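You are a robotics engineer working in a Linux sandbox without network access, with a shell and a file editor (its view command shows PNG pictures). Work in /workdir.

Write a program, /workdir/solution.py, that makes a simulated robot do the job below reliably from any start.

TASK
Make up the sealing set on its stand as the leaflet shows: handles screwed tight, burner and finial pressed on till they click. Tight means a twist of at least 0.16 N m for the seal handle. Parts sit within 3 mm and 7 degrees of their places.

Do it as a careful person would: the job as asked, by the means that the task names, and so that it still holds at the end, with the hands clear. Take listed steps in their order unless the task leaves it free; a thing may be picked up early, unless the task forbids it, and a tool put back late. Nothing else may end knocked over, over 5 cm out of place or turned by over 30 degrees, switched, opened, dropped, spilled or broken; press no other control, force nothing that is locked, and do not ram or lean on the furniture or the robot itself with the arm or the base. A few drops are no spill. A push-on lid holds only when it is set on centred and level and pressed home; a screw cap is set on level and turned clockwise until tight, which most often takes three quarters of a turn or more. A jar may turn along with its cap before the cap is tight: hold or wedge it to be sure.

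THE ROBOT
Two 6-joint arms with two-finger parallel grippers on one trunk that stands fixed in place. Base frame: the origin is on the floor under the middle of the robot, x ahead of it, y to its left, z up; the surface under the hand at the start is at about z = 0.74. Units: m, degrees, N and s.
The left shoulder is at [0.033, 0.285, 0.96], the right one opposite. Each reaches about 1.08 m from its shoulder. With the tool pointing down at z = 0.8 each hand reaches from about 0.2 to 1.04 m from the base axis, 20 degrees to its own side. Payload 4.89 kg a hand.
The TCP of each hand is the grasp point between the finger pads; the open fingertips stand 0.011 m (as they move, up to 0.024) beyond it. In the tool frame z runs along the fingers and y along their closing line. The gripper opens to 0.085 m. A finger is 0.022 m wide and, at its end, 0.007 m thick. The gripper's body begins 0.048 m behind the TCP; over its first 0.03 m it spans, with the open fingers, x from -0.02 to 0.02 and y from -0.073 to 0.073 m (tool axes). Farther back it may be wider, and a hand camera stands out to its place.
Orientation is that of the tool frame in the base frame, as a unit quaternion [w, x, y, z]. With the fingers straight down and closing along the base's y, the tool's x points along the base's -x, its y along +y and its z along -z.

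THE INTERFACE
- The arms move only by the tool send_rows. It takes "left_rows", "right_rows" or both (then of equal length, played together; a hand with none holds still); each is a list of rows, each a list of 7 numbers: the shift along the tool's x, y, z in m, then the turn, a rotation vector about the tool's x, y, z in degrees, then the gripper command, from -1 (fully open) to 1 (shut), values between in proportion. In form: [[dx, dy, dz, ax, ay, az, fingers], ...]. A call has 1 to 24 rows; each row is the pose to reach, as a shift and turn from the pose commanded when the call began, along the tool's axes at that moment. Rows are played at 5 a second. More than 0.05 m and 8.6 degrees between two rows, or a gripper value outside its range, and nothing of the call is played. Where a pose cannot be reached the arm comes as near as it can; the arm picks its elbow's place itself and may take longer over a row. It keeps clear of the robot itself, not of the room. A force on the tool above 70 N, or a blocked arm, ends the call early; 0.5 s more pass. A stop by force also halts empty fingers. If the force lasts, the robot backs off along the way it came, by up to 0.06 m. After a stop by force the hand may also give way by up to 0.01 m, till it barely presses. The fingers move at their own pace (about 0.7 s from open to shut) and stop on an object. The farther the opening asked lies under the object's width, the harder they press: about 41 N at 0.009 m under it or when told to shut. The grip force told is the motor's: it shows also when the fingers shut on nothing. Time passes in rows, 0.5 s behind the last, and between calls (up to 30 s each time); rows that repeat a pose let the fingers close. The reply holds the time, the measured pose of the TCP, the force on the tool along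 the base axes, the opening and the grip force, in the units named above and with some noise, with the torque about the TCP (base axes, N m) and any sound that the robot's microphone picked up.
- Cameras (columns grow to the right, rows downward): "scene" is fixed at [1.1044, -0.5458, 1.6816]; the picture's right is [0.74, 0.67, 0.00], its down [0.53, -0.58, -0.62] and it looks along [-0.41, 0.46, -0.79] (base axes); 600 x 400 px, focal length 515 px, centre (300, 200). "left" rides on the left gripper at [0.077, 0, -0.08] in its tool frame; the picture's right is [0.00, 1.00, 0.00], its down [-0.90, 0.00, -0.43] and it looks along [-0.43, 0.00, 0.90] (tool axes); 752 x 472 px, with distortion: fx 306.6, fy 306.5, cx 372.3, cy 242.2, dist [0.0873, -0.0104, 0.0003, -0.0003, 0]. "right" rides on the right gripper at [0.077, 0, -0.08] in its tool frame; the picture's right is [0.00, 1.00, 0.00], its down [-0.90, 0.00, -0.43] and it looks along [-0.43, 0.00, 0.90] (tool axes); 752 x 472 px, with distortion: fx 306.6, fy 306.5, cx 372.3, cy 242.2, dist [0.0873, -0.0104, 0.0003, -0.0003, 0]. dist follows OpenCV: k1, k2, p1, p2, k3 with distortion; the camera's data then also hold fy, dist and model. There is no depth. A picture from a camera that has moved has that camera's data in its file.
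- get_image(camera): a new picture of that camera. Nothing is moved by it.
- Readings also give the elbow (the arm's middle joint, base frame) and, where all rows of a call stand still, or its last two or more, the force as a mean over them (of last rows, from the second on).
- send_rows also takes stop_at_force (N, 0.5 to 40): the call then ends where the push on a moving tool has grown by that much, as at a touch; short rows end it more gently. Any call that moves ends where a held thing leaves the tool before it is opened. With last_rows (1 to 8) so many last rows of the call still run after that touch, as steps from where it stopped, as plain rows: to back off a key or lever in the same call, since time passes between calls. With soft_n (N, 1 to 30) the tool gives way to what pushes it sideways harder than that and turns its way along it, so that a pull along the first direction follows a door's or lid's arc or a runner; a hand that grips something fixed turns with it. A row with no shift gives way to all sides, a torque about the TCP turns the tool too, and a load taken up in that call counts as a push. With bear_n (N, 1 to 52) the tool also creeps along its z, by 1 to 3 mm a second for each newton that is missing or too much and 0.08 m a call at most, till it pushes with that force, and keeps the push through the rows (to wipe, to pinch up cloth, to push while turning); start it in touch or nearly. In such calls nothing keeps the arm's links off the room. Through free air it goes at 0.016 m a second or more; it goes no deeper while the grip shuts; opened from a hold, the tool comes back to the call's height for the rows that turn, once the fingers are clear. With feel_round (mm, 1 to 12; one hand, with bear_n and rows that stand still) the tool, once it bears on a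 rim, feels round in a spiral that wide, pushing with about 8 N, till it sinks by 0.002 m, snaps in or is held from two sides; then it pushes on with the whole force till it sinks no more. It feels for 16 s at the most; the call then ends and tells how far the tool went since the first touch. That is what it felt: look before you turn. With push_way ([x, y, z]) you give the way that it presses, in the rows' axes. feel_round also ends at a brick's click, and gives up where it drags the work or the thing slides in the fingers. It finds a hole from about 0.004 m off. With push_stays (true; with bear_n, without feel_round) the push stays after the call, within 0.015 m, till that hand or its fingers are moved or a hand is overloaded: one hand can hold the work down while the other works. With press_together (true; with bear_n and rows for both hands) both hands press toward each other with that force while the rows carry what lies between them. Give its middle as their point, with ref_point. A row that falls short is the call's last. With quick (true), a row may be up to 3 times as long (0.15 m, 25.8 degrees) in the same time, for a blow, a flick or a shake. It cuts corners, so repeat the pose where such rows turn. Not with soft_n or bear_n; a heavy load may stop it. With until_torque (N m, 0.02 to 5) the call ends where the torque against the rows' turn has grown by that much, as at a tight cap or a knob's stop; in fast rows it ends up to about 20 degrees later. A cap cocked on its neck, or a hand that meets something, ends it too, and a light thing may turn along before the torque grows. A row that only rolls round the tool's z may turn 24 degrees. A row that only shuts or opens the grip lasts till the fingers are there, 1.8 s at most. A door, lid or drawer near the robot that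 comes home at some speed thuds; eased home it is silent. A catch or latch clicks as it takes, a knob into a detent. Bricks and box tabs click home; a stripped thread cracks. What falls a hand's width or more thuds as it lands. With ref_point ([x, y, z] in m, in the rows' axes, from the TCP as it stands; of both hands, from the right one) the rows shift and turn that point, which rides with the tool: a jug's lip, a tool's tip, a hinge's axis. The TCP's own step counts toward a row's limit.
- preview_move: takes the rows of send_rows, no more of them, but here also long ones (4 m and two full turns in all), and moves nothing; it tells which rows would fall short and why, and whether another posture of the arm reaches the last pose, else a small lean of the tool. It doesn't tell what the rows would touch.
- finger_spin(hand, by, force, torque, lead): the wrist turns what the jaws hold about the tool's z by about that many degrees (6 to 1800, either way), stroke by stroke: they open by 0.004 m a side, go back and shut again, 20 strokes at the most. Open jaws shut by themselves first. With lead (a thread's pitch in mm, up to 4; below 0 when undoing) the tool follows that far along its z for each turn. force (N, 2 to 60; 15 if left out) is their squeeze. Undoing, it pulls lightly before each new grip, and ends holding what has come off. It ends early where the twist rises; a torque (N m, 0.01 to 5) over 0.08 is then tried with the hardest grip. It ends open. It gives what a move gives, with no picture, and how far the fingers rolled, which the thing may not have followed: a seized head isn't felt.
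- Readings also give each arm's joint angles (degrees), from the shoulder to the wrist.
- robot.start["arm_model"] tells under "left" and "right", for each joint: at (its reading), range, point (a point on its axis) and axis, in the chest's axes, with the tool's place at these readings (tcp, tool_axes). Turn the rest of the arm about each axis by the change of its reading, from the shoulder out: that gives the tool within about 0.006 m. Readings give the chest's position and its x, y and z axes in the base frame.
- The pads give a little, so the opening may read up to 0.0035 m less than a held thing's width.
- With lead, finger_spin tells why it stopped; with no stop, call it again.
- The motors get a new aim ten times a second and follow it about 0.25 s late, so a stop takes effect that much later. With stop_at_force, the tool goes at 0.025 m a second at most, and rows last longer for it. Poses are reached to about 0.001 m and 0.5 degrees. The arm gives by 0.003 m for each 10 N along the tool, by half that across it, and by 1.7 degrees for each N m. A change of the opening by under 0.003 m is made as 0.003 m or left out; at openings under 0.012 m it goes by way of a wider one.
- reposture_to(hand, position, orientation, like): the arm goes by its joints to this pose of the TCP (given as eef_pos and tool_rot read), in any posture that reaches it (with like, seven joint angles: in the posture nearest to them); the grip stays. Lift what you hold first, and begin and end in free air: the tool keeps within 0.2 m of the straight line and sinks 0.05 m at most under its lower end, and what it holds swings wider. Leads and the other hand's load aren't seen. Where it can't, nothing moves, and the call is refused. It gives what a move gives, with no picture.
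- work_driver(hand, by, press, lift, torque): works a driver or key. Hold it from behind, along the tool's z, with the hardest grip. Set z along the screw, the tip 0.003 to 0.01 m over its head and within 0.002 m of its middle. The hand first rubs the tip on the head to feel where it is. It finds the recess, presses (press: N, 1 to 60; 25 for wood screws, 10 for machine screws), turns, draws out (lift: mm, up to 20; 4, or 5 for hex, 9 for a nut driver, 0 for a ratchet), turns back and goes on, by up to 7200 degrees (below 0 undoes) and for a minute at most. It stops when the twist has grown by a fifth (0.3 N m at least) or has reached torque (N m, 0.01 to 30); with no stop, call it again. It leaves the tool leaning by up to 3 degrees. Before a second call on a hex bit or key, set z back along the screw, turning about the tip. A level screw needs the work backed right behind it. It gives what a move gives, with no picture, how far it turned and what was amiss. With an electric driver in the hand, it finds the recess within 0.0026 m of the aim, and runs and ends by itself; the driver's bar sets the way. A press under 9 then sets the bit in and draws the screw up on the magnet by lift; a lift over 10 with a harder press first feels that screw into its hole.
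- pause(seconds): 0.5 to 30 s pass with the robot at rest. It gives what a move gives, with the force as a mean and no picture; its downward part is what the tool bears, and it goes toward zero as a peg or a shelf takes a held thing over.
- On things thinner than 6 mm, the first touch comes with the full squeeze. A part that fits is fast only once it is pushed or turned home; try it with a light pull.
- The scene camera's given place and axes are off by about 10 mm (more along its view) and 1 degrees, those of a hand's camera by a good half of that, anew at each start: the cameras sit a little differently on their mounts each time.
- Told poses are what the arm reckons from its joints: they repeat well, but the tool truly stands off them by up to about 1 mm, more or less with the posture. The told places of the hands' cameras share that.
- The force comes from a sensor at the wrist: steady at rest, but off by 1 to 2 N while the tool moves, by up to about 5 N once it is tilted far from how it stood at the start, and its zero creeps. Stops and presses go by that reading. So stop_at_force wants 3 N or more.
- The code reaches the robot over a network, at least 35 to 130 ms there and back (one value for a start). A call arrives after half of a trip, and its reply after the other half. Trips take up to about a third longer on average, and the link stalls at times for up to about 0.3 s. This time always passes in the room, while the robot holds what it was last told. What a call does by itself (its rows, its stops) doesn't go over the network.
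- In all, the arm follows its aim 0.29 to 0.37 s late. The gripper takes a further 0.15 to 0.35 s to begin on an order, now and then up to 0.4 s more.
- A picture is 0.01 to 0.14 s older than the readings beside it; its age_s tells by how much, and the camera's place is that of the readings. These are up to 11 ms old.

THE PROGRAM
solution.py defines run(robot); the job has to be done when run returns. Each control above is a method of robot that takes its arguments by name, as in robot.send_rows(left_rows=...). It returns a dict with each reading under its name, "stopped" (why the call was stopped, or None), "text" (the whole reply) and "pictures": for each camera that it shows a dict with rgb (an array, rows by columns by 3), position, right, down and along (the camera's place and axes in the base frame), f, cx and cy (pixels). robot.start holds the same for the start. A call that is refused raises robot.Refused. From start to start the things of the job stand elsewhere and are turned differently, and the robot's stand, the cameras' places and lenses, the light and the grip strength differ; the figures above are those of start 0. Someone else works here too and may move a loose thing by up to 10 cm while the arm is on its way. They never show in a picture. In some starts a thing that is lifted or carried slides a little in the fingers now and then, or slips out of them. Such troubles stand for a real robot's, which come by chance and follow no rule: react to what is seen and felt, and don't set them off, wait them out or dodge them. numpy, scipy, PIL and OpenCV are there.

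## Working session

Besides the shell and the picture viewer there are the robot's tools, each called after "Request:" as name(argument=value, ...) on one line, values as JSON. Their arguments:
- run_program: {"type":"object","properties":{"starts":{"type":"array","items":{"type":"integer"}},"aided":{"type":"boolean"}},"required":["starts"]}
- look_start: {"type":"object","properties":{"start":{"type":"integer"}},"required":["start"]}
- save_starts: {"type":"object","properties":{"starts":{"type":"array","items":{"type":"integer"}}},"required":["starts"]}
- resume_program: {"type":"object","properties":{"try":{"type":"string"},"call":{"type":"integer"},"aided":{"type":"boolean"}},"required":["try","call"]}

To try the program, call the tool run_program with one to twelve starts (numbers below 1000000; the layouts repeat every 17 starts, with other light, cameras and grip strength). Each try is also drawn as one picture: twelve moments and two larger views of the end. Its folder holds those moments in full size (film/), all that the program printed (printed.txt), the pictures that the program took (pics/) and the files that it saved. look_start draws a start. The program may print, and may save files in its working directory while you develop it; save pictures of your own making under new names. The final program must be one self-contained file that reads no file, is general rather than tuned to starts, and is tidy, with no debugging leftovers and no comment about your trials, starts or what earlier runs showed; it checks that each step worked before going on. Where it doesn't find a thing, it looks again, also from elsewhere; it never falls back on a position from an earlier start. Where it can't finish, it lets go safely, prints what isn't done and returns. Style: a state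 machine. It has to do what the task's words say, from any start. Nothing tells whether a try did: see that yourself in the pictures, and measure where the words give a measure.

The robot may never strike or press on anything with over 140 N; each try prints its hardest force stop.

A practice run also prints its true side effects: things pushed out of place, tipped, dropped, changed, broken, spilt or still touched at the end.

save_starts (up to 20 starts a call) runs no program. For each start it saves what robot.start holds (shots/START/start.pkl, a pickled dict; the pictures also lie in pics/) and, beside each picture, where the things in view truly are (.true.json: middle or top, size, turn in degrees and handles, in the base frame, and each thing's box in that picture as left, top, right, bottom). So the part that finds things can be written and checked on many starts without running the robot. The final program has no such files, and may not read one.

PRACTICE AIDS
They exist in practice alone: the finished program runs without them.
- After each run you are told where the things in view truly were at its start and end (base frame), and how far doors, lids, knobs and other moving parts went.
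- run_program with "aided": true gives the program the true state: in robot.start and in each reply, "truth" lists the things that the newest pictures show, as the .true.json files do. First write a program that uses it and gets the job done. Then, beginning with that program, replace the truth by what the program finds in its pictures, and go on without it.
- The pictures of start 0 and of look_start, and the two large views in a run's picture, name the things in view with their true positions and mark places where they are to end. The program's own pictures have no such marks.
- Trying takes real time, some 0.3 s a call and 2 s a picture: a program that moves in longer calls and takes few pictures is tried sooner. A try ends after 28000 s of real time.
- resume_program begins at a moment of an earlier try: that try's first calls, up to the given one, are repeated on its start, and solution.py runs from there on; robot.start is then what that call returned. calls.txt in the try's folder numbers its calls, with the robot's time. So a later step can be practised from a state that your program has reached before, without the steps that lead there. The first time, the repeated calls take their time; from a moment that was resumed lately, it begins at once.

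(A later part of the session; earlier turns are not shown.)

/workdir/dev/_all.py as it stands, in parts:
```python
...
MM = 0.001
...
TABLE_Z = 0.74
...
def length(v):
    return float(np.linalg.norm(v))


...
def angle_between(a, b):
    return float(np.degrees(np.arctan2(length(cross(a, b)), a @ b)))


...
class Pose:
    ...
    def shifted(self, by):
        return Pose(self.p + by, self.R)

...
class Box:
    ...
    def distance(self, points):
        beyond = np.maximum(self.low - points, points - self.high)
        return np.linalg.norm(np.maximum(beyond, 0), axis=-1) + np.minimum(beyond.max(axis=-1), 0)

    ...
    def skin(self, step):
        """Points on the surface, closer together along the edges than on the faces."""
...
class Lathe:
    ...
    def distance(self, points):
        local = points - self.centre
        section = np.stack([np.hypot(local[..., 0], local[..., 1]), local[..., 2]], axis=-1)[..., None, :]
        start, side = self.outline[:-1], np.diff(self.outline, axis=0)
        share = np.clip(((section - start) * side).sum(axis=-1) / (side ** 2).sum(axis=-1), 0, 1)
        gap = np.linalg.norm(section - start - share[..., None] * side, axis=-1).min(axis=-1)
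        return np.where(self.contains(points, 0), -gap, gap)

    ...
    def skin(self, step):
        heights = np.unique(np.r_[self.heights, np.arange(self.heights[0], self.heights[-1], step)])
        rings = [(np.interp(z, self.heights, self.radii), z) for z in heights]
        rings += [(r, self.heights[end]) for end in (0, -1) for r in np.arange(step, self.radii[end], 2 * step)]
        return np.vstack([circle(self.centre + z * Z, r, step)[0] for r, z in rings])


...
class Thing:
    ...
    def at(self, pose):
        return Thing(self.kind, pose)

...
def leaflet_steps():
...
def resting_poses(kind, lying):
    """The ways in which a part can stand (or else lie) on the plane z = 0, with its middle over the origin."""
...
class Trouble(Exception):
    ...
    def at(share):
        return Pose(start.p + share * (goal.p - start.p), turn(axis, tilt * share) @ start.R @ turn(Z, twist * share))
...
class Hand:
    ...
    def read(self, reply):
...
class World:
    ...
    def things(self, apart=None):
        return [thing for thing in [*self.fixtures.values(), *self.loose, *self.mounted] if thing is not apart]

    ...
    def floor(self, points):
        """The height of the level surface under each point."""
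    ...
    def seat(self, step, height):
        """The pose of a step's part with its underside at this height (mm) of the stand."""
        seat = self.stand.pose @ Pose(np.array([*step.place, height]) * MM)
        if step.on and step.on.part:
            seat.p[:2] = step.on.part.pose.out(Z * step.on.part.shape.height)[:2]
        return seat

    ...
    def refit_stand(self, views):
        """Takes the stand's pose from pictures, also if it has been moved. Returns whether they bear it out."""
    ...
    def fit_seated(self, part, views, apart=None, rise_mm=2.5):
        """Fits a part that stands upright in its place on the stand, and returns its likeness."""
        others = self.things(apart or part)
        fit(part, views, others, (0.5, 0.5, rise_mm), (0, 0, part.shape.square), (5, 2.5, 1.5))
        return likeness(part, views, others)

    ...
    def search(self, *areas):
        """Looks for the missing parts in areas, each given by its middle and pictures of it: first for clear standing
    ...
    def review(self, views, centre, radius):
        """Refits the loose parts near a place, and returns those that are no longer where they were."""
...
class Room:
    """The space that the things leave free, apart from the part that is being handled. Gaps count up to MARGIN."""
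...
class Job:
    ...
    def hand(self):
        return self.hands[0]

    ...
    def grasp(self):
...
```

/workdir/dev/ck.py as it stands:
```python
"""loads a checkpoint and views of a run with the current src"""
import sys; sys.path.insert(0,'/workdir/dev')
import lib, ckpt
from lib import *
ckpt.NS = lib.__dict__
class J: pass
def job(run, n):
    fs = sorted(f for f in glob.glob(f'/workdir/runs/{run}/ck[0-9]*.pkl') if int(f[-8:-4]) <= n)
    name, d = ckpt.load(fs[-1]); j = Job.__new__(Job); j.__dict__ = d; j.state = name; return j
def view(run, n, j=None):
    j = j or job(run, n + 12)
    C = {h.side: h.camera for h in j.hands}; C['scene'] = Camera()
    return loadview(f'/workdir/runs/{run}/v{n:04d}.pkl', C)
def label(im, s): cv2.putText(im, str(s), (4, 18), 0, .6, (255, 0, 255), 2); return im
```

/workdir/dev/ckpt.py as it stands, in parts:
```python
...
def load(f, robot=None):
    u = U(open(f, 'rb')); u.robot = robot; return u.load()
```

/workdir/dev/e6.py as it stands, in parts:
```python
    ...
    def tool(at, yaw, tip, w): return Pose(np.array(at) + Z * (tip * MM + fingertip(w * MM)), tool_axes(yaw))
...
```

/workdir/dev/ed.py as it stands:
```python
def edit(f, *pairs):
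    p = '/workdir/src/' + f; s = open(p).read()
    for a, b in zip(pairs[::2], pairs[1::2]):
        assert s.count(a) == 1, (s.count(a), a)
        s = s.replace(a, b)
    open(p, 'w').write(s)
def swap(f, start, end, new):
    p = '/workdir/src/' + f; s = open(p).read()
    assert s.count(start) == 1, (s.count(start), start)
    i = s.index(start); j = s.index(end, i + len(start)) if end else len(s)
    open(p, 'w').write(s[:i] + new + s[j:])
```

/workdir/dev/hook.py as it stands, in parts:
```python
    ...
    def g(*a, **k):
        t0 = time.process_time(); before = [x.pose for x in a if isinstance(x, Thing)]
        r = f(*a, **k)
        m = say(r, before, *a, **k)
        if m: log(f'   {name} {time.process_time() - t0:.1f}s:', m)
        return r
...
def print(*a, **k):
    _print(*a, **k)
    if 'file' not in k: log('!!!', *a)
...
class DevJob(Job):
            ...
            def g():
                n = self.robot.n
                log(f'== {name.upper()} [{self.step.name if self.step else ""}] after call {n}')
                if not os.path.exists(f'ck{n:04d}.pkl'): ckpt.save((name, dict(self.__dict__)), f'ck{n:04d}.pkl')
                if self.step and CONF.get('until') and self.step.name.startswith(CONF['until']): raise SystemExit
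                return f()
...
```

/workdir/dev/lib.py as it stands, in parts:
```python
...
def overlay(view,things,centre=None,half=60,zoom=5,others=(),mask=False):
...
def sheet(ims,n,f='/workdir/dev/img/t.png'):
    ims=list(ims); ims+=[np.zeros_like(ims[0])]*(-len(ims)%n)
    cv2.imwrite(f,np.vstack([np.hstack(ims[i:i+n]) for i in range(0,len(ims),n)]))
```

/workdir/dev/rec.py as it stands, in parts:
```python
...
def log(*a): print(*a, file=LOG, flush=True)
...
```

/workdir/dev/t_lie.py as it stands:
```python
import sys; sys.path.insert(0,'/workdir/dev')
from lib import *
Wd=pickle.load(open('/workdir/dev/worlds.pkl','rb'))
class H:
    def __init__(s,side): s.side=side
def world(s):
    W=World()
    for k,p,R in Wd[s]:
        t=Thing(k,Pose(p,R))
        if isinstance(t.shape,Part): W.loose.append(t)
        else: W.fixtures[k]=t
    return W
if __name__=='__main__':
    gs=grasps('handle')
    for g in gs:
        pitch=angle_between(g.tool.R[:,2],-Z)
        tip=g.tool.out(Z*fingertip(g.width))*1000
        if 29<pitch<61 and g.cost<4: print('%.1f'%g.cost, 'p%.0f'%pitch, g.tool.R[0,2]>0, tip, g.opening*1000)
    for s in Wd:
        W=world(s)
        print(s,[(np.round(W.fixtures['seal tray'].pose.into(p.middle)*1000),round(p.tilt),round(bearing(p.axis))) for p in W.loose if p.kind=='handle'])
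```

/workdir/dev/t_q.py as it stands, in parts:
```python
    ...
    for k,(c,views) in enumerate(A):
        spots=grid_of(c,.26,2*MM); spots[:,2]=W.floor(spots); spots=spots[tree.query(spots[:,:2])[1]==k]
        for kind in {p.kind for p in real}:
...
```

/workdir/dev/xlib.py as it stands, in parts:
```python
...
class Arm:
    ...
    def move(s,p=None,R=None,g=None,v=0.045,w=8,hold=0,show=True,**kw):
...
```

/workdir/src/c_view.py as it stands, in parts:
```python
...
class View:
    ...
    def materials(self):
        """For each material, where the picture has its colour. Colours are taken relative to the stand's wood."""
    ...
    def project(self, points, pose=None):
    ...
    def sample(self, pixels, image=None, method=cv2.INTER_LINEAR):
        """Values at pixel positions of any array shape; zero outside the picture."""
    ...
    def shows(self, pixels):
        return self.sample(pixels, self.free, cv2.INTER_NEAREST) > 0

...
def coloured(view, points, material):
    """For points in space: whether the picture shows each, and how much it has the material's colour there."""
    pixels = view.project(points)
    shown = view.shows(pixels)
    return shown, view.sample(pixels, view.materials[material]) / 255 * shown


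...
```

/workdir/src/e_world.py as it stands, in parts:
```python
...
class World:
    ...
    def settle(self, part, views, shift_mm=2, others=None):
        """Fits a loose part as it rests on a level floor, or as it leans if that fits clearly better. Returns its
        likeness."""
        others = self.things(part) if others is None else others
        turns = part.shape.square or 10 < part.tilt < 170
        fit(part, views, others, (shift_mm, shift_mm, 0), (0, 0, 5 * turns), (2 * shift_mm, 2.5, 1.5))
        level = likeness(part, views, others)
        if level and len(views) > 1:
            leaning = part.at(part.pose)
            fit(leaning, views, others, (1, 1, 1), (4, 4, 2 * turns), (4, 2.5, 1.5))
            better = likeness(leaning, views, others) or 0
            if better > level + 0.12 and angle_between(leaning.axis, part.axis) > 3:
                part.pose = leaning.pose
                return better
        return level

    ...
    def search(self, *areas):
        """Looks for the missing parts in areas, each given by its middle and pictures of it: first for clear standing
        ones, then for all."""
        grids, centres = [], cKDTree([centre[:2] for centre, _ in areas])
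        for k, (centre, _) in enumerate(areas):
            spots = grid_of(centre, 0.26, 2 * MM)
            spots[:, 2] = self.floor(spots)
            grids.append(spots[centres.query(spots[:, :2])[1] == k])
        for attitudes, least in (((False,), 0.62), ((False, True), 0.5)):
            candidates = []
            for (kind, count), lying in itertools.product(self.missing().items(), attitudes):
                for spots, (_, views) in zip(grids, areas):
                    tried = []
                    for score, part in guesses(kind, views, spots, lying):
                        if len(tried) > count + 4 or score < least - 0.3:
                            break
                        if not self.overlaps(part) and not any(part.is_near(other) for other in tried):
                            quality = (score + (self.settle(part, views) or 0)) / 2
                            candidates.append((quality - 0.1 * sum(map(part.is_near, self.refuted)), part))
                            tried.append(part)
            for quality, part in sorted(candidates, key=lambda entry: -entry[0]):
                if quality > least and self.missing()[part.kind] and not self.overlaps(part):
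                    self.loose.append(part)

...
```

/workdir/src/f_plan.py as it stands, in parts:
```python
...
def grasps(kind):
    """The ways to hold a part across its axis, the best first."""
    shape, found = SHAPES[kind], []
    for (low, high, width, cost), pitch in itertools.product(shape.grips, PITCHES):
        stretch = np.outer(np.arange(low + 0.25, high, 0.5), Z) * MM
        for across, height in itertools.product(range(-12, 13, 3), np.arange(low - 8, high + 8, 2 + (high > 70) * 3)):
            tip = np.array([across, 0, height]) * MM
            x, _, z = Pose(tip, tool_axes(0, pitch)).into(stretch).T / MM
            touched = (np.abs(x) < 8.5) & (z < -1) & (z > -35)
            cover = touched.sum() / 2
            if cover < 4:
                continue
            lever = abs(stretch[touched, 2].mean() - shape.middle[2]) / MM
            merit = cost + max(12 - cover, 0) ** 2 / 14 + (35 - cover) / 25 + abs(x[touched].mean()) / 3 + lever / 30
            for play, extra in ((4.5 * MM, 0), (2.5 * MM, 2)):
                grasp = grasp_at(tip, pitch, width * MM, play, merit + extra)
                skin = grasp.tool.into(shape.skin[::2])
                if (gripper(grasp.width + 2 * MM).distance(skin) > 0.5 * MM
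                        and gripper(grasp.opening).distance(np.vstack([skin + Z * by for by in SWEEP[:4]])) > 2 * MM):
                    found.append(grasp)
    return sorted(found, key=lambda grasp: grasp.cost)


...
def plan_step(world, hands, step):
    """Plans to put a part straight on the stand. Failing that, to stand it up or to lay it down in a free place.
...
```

View /workdir/dev/img/t.png

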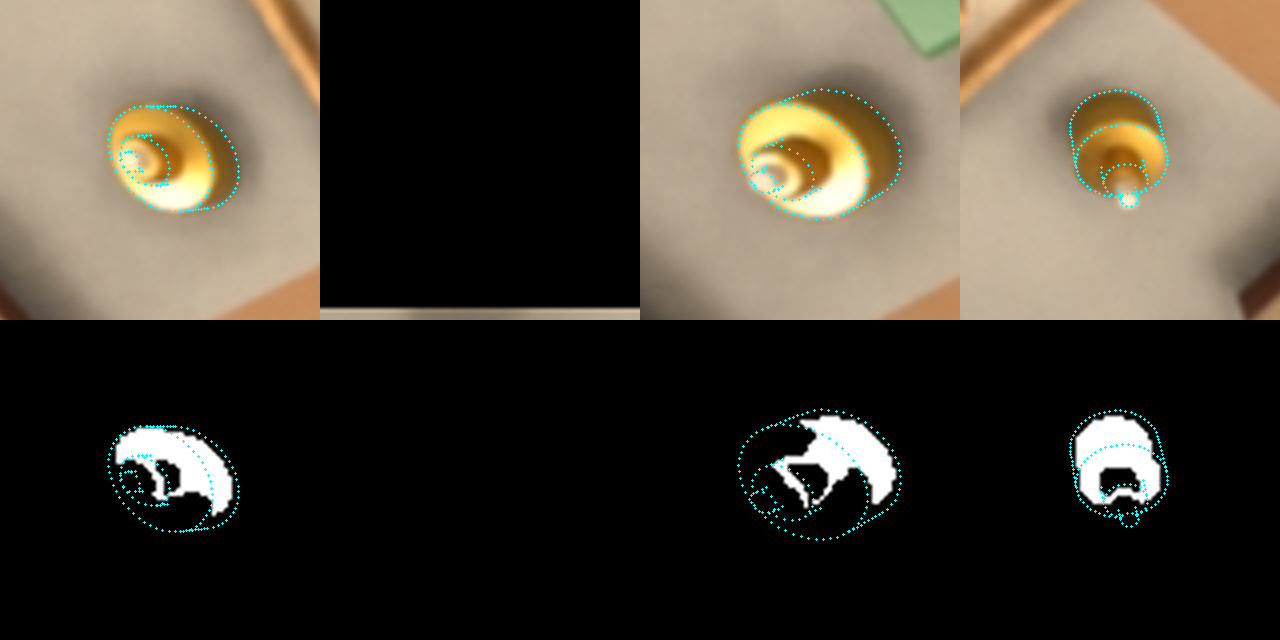

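```bash
cd /workdir/dev && python - <<'E'
from ed import *
edit('e_world.py','''            grids.append(spots[centres.query(spots[:, :2])[1] == k])
''','''            grids.append(spots[np.linalg.norm((spots - centre)[:, :2], axis=1) < centres.query(spots[:, :2])[0] + 0.07])
''','''        for k, (centre, _) in enumerate(areas):
''','''        for centre, _ in areas:
''','''                            quality = (score + (self.settle(part, views) or 0)) / 2
''','''                            bold = part.shape.material in ('red', 'green', 'blue')
                            quality = (score + (self.settle(part, views) or 0)) / 2 + 0.08 * bold
''','''(0, 0, 5 * turns), (2 * shift_mm, 2.5, 1.5))''','''(0, 0, 10 * turns), (2 * shift_mm, 3, 2, 1.5))''')
edit('c_view.py','''    """For points in space: whether the picture shows each, and how much it has the material's colour there."""
    pixels = view.project(points)
    shown = view.shows(pixels)
    return shown, view.sample(pixels, view.materials[material]) / 255 * shown
''','''    """For points in space: whether the picture shows each, and how much it has the material's colour there. Glare
    hides the colour of brass and copper."""
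    pixels = view.project(points)
    shown, colour = view.shows(pixels), view.sample(pixels, view.materials[material]) / 255
    if material in ('brass', 'copper'):
        shown &= (colour > 0.5) | (view.sample(pixels)[..., 0] < 245)
    return shown, colour * shown
''')
E
sed -i 's/spots=spots\[tree.query(spots\[:,:2\])\[1\]==k\]/spots=spots[np.linalg.norm((spots-c)[:,:2],axis=1)<tree.query(spots[:,:2])[0]+.07]/' t_q.py
cat > t_q2.py <<'E'
import glob,pickle,numpy as np
np.set_printoptions(precision=2,suppress=True,linewidth=200)
R=[r for f in glob.glob('/tmp/q_*') for r in pickle.load(open(f,'rb'))]
for k in sorted({r[0] for r in R}):
    t=np.array([r[2:4] for r in R if r[0]==k and r[1]]); f=np.array([r[2:4] for r in R if r[0]==k and not r[1]]+[(0,0)])
    print(k,len(t),len(f),'true lowest',t[np.argsort(t.sum(1))[:3]].ravel(),'false highest',f[np.argsort(-f.sum(1))[:3]].ravel())
E
export OMP_NUM_THREADS=1; time (python t_q.py '01[45]_*' 0 &  python t_q.py '01[45]_*' 1; wait); python t_q2.py; python t_chk.py | grep -v "^0"
```

```text
014_start0 12s 19 [[-63.0, -83.0], [-21.0, -83.0], [21.0, -83.0], [63.0, -83.0]]
014_start1 15s 19 [[-63.0, -83.0], [-21.0, -83.0], [21.0, -84.0], [63.0, -83.0]]
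014_start14 4s 19 [[-63.0, -82.0], [-22.0, -82.0], [21.0, -82.0], [63.0, -82.0]]
014_start12 15s 19 [[-63.0, -83.0], [-21.0, -83.0], [21.0, -83.0], [63.0, -83.0]]
015_start13 4s 19 [[-63.0, -83.0], [-20.0, -83.0], [21.0, -83.0], [63.0, -83.0]]
015_start15 13s 19 [[-63.0, -83.0], [-21.0, -83.0], [21.0, -83.0], [63.0, -83.0]]
015_start3 4s 19 [[-63.0, -83.0], [-21.0, -83.0], [21.0, -82.0], [63.0, -82.0]]
015_start2 14s 19 [[-63.0, -83.0], [-21.0, -84.0], [21.0, -83.0], [63.0, -83.0]]
015_start5 10s 19 [[-63.0, -83.0], [-21.0, -83.0], [21.0, -84.0], [63.0, -82.0]]
015_start7 17s 19 [[-63.0, -83.0], [-21.0, -82.0], [21.0, -83.0], [63.0, -82.0]]
015_start8 13s 19 [[-62.0, -82.0], [-21.0, -82.0], [21.0, -82.0], [63.0, -83.0]]
015_start9 29s 19 [[-63.0, -83.0], [-21.0, -83.0], [21.0, -84.0], [62.0, -83.0]]
blue baton 12 2 true lowest [0.55 0.52 0.51 0.67 0.5  0.74] false highest [0.24 0.01 0.   0.  ]
burner 13 6 true lowest [0.37 0.73 0.45 0.81 0.52 0.8 ] false highest [0.23 0.24 0.19 0.07 0.22 0.  ]
die 36 4 true lowest [0.56 0.79 0.59 0.78 0.55 0.84] false highest [0.18 0.13 0.16 0.12 0.15 0.11]
ferrule 38 355 true lowest [0.75 0.67 0.63 0.85 0.55 0.96] false highest [0.31 0.89 0.24 0.7  0.24 0.64]
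finial 12 14 true lowest [0.61 0.81 0.65 0.81 0.59 0.92] false highest [0.26 0.16 0.2  0.21 0.25 0.  ]
green baton 12 6 true lowest [0.44 0.58 0.5  0.71 0.49 0.72] false highest [0.38 0.28 0.26 0.21 0.2  0.2 ]
green spool 12 24 true lowest [0.72 0.98 0.75 0.98 0.75 0.99] false highest [0.31 0.   0.31 0.   0.3  0.  ]
handle 41 289 true lowest [0.54 0.62 0.61 0.59 0.46 0.79] false highest [0.41 0.61 0.39 0.6  0.38 0.57]
lamp 12 27 true lowest [0.74 0.79 0.73 0.84 0.75 0.88] false highest [0.29 0.19 0.23 0.14 0.21 0.14]
red baton 24 31 true lowest [0.42 0.52 0.37 0.64 0.36 0.72] false highest [0.36 0.41 0.26 0.24 0.18 0.21]
red spool 12 149 true lowest [0.75 0.98 0.82 0.95 0.84 0.97] false highest [0.52 0.24 0.46 0.26 0.51 0.19]
snuffer 12 432 true lowest [0.62 0.61 0.53 0.91 0.56 0.92] false highest [0.36 0.6  0.3  0.64 0.29 0.65]
die [0.58 0.73 0.84] [0.57 0.7  0.83]
ferrule [0.68 0.76 0.9 ] [0.77 0.79 0.91]
handle [0.62 0.8  0.91] [0.63 0.78 0.89]
lamp [0.76 0.76 0.87] [0.75 0.76 0.84]
burner [0.79 0.79 0.82] [0.8  0.81 0.87]
snuffer [0.89 0.91 0.97] [0.88 0.91 0.95]
green spool [0.85 0.88 0.95] [0.87 0.88 0.96]
red spool [0.84 0.87 0.9 ] [0.85 0.85 0.87]
finial [0.26 0.5  0.59] [0.7  0.71 0.81]
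red baton [0.   0.45 0.74] [0.24 0.52 0.69]
green baton [0.35 0.47 0.81] [0.37 0.48 0.78]
blue baton [0.15 0.25 0.71] [0.21 0.29 0.7 ]
real	5m1.458s
user	9m33.760s
sys	0m0.487s
```

```bash
cd /workdir/dev && grep -h "fit_seated.*finial" ../runs/01[45]_*/log.txt | awk '{printf "%s ", $5}'; echo; cat > t2.py <<'E'
from ck import *
import re
ims=[];ms=[]
for f in sorted(glob.glob('/workdir/runs/01[45]_*/log.txt')):
    run=f.split('/')[-2]; L=open(f).read()
    for m in re.finditer(r'== CHECK \[finial\] after call (\d+)\n#(\d+) picture',L):
        j=job(run,int(m[1])); v=view(run,int(m[2]),j); p=j.step.part
        ims.append(overlay(v,[p],p.middle,30,2.5))
        v.rgb=np.dstack([v.materials['brass']]*3).astype(np.float32); ms.append(overlay(v,[p],p.middle,30,2.5))
sheet(ims+ms,len(ims))
E
python t2.py
```

```text
0.9 0.58 0.86 0.94 0.58 0.84 0.78 0.56 0.64 0.7 0.33 0.9 0.75 0.61 0.76 0.87 0.53 0.79 0.63 0.69 0.81 0.57 0.8 0.84 0.56 0.82 0.84 0.71 
```

View /workdir/dev/img/t.png

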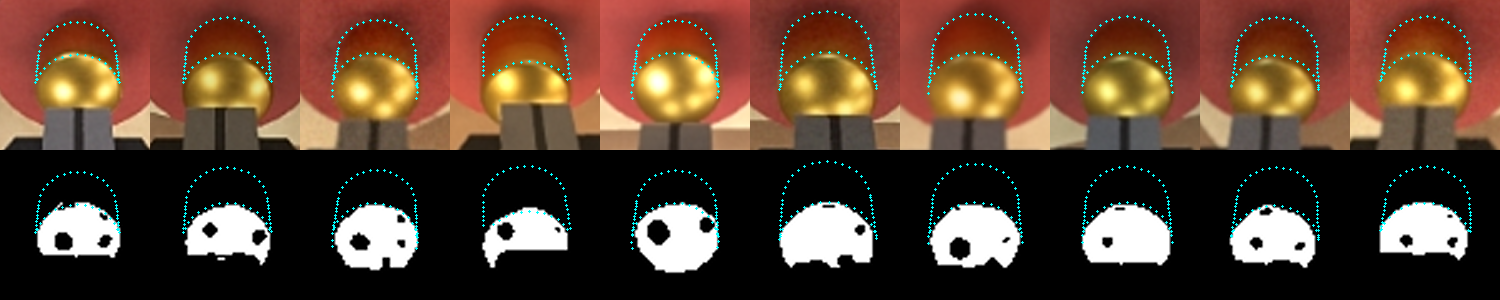

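```bash
cd /workdir/dev && python - <<'E'
from ed import *
edit('f_plan.py','''        stretch = np.outer(np.arange(low + 0.25, high, 0.5), Z) * MM
        for across, height in itertools.product(range(-12, 13, 3), np.arange(low - 8, high + 8, 2 + (high > 70) * 3)):
            tip = np.array([across, 0, height]) * MM
''','''        axis = np.outer(np.arange(low + 0.25, high, 0.5), Z) * MM
        for across, height in itertools.product(range(-12, 13, 3), np.arange(low - 8, high + 8, 2 + (high > 70) * 3)):
            tip = np.array([across, 0, height]) * MM
            off_axis = np.clip(across, -4.5, 4.5) if shape.square and width > 10 and abs(pitch) == 45 else 0
            stretch = axis + off_axis * MM * X
''','''            merit = cost + max(12 - cover, 0) ** 2 / 14 + (35 - cover) / 25 + abs(x[touched].mean()) / 3 + lever / 30
''','''            merit = (cost + max(12 - cover, 0) ** 2 / 14 + (35 - cover) / 25 + lever / 30
                     + (abs(x[touched].mean()) + abs(off_axis)) / 3)
''')
E
cat > t_mc.py <<'E'
"""planner on parts dropped at random places: t_mc.py seed count [kind]"""
from t_lie import *
rng=np.random.default_rng(int(sys.argv[1])); out=[]
def staged(s,k):
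    W=world(s)
    for st in W.steps[:k]:
        p=next(p for p in W.loose if p.kind==st.kind); W.loose.remove(p); p.pose=W.seat(st,st.home); st.part=p; st.done=True
    return W
for it in range(int(sys.argv[2])):
    s=rng.choice(list(Wd)); k=rng.choice([i for i,st in enumerate(leaflet_steps()) if len(sys.argv)<4 or sys.argv[3] in st.kind]); W=staged(s,k); st=W.steps[k]
    same=[p for p in W.loose if p.kind==st.kind]; p=same[0]; W.loose=[o for o in W.loose if o is not p]
    for o in same[1:]: o.kind='other'
    src=p.middle; room=Room(W)
    for _ in range(200):
        u=rng.uniform(); at=src*u+(1-u)*W.seat(st,0).p+rng.normal(0,.04,3); at[2]=W.floor(at[None])[0]
        R=resting_poses(st.kind,rng.uniform()<(0.97 if p.shape.height>40 else .7)); p.pose=R[rng.integers(len(R))].shifted(at)
        sk=p.skin
        if np.ptp(W.floor(sk))<1e-4 and all(o.distance(sk).min()>-.0003 for o in W.things() if length(o.middle-p.middle)<o.shape.size+p.shape.size): break
    W.loose.append(p); hands=[H('right'),H('left')]; row=[]; t0=time.time(); tilt=p.tilt
    high=room.cloud[room.cloud[:,2]>at[2]+.002]; near=cKDTree(high[:,:2]).query(p.skin[:,:2])[0].min()
    first=(s,k,p.pose)
    for n in range(5):
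        m=plan_step(W,hands,st)
        if m is None: row.append('FAIL'); break
        if m.hand is not hands[0]: hands.reverse()
        row.append(f"{m.hand.side[0]}{m.cost:.0f}p{angle_between(m.grasp.tool.R[:,2],-Z):.0f}")
        p.pose=m.goal
        if m.final: break
    else: row.append('LOOP')
    print(s,st.kind,'tilt %.0f floor %.0f near %.0f'%(tilt,(at[2]-TABLE_Z)*1000,near*1000),*row,'%.0fs'%(time.time()-t0),flush=True)
E
export OMP_NUM_THREADS=1; (timeout 280 python t_mc.py 1 60 > /tmp/a.txt &  timeout 280 python t_mc.py 2 60 > /tmp/b.txt; wait); cat /tmp/a.txt /tmp/b.txt | cut -d' ' -f2- | sort | sed 's/tilt /t/; s/floor /f/; s/near /n/' | paste - - | column -t -s$'\t'
```

```text
bash: column: command not found
```

```bash
cd /workdir/dev && cat /tmp/a.txt /tmp/b.txt | cut -d' ' -f2- | sort | sed 's/tilt /t/; s/floor /f/; s/near /n/' | paste -d'|' - - -
```

```text
blue baton t0 f0 n6 r1p0 0s|blue baton t0 f5 n3 l2p0 2s|blue baton t0 f5 n41 r1p0 0s
burner t90 f0 n46 l15p90 l14p45 17s|die t0 f0 n2 r4p0 2s|die t0 f5 n15 r4p0 1s
die t90 f0 n1 l20p90 l15p45 8s|die t90 f28 n53 r16p45 7s|die t90 f28 n6 l20p90 r18p45 12s
die t90 f5 n11 r14p90 r11p45 r4p0 21s|ferrule t0 f0 n23 l6p0 9s|ferrule t0 f0 n6 r5p0 1s
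ferrule t0 f28 n12 r5p0 1s|ferrule t90 f0 n7 l26p90 l16p90 l16p90 l16p90 l16p90 LOOP 78s|ferrule t90 f28 n62 l16p90 l16p90 l16p90 l16p90 l16p90 LOOP 63s
finial t90 f0 n5 FAIL 4s|finial t90 f5 n59 l20p90 l20p45 8s|green baton t0 f0 n27 l2p0 1s
green baton t0 f5 n11 r0p0 0s|green spool t0 f5 n12 l3p0 4s|green spool t0 f5 n20 l8p15 16s
green spool t90 f28 n1 FAIL 22s|handle t0 f0 n27 r0p0 0s|handle t0 f5 n1 r1p0 0s
handle t86 f0 n0 r14p45 r0p0 7s|handle t86 f0 n16 r13p45 r0p0 11s|handle t86 f0 n18 l13p45 l0p0 10s
handle t86 f0 n28 l11p45 l0p0 12s|handle t86 f28 n23 l11p45 l0p0 8s|handle t86 f5 n2 l16p90 l10p45 l0p0 21s
handle t86 f5 n4 l15p90 l10p45 l0p0 21s|lamp t0 f5 n10 r1p0 1s|lamp t90 f0 n22 l12p90 l11p45 45s
lamp t90 f0 n5 l15p45 7s|red baton t0 f5 n45 l2p0 3s|red baton t90 f0 n25 l24p90 l15p45 5s
red baton t90 f5 n40 r16p45 2s|red spool t90 f0 n7 l13p45 15s|snuffer t0 f5 n24 r2p0 1s
snuffer t180 f28 n20 FAIL 49s|snuffer t90 f0 n42 l18p90 l17p45 11s|snuffer t90 f5 n20 l18p90 l17p45 15s
```

```bash
cd /workdir/dev
cat > t2.py <<'E'
from ck import *
import re
K={};I={};N=[]
for f in sorted(glob.glob('/workdir/runs/01[45]_*/log.txt'))[int(sys.argv[1])::2]:
    run=f.split('/')[-2]; L=open(f).read()
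    for m in re.finditer(r'== APPROACH \[([^\]]*)\] after call (\d+)\n(?:#.*\n)*?#(\d+) picture.*\n(?: .*\n)*== GRASP',L):
        j=job(run,int(m[2])); v=view(run,int(m[3]),j); p=j.move.part; W=j.world
        l=W.settle(p,[v],3) or 0; K.setdefault(p.kind.split()[-1],[]).append(l)
        if l<.5: print(run,m[1],m[3],'%.2f'%l)
        N+=[(run,m[3],g.kind) for g in W.review([v],p.middle,.11)]
    m=re.search(r'== INSPECT .* after call (\d+)\n',L)
    if m:
        j=job(run,int(m[1])); W=j.world; V=[view(run,int(n),j) for n in re.findall(r'#(\d+) picture',L[m.end():])[:3]]; W.refit_stand(V)
        print(run,[None if (l:=W.fit_seated(s.part.at(s.part.pose),V,apart=s.part)) is None else round(l,2) for s in W.steps])
for k,v in K.items(): print(k,np.percentile(v,[0,10,50]),end='; ')
print('\ngone',N)
E
export OMP_NUM_THREADS=1; (python t2.py 0 > /tmp/a.txt 2>&1 &  python t2.py 1 > /tmp/b.txt 2>&1; wait); cat /tmp/a.txt /tmp/b.txt
```

```text
Traceback (most recent call last):
  File "/workdir/dev/t2.py", line 7, in <module>
    j=job(run,int(m[2])); v=view(run,int(m[3]),j); p=j.move.part; W=j.world
                                                     ^^^^^^^^^^^
AttributeError: 'NoneType' object has no attribute 'part'
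Traceback (most recent call last):
  File "/workdir/dev/t2.py", line 7, in <module>
    j=job(run,int(m[2])); v=view(run,int(m[3]),j); p=j.move.part; W=j.world
                                                     ^^^^^^^^^^^
AttributeError: 'NoneType' object has no attribute 'part'
```

```bash
cd /workdir && wc -l src/*.py && cat dev/build.sh && cat dev/conf.json
```

```text
  299 src/a_head.py
   95 src/b_shapes.py
  447 src/c_view.py
  183 src/d_arm.py
  213 src/e_world.py
  245 src/f_plan.py
  496 src/g_job.py
 1978 total
#!/bin/bash
# build.sh        -> dev build with logging;  build.sh final -> plain
cd /workdir
if [ "$1" = final ]; then cat src/*.py > solution.py; else cat src/*.py dev/rec.py dev/hook.py > solution.py; fi
python -c "import ast;ast.parse(open('solution.py').read())" && wc -l solution.py
{}
```

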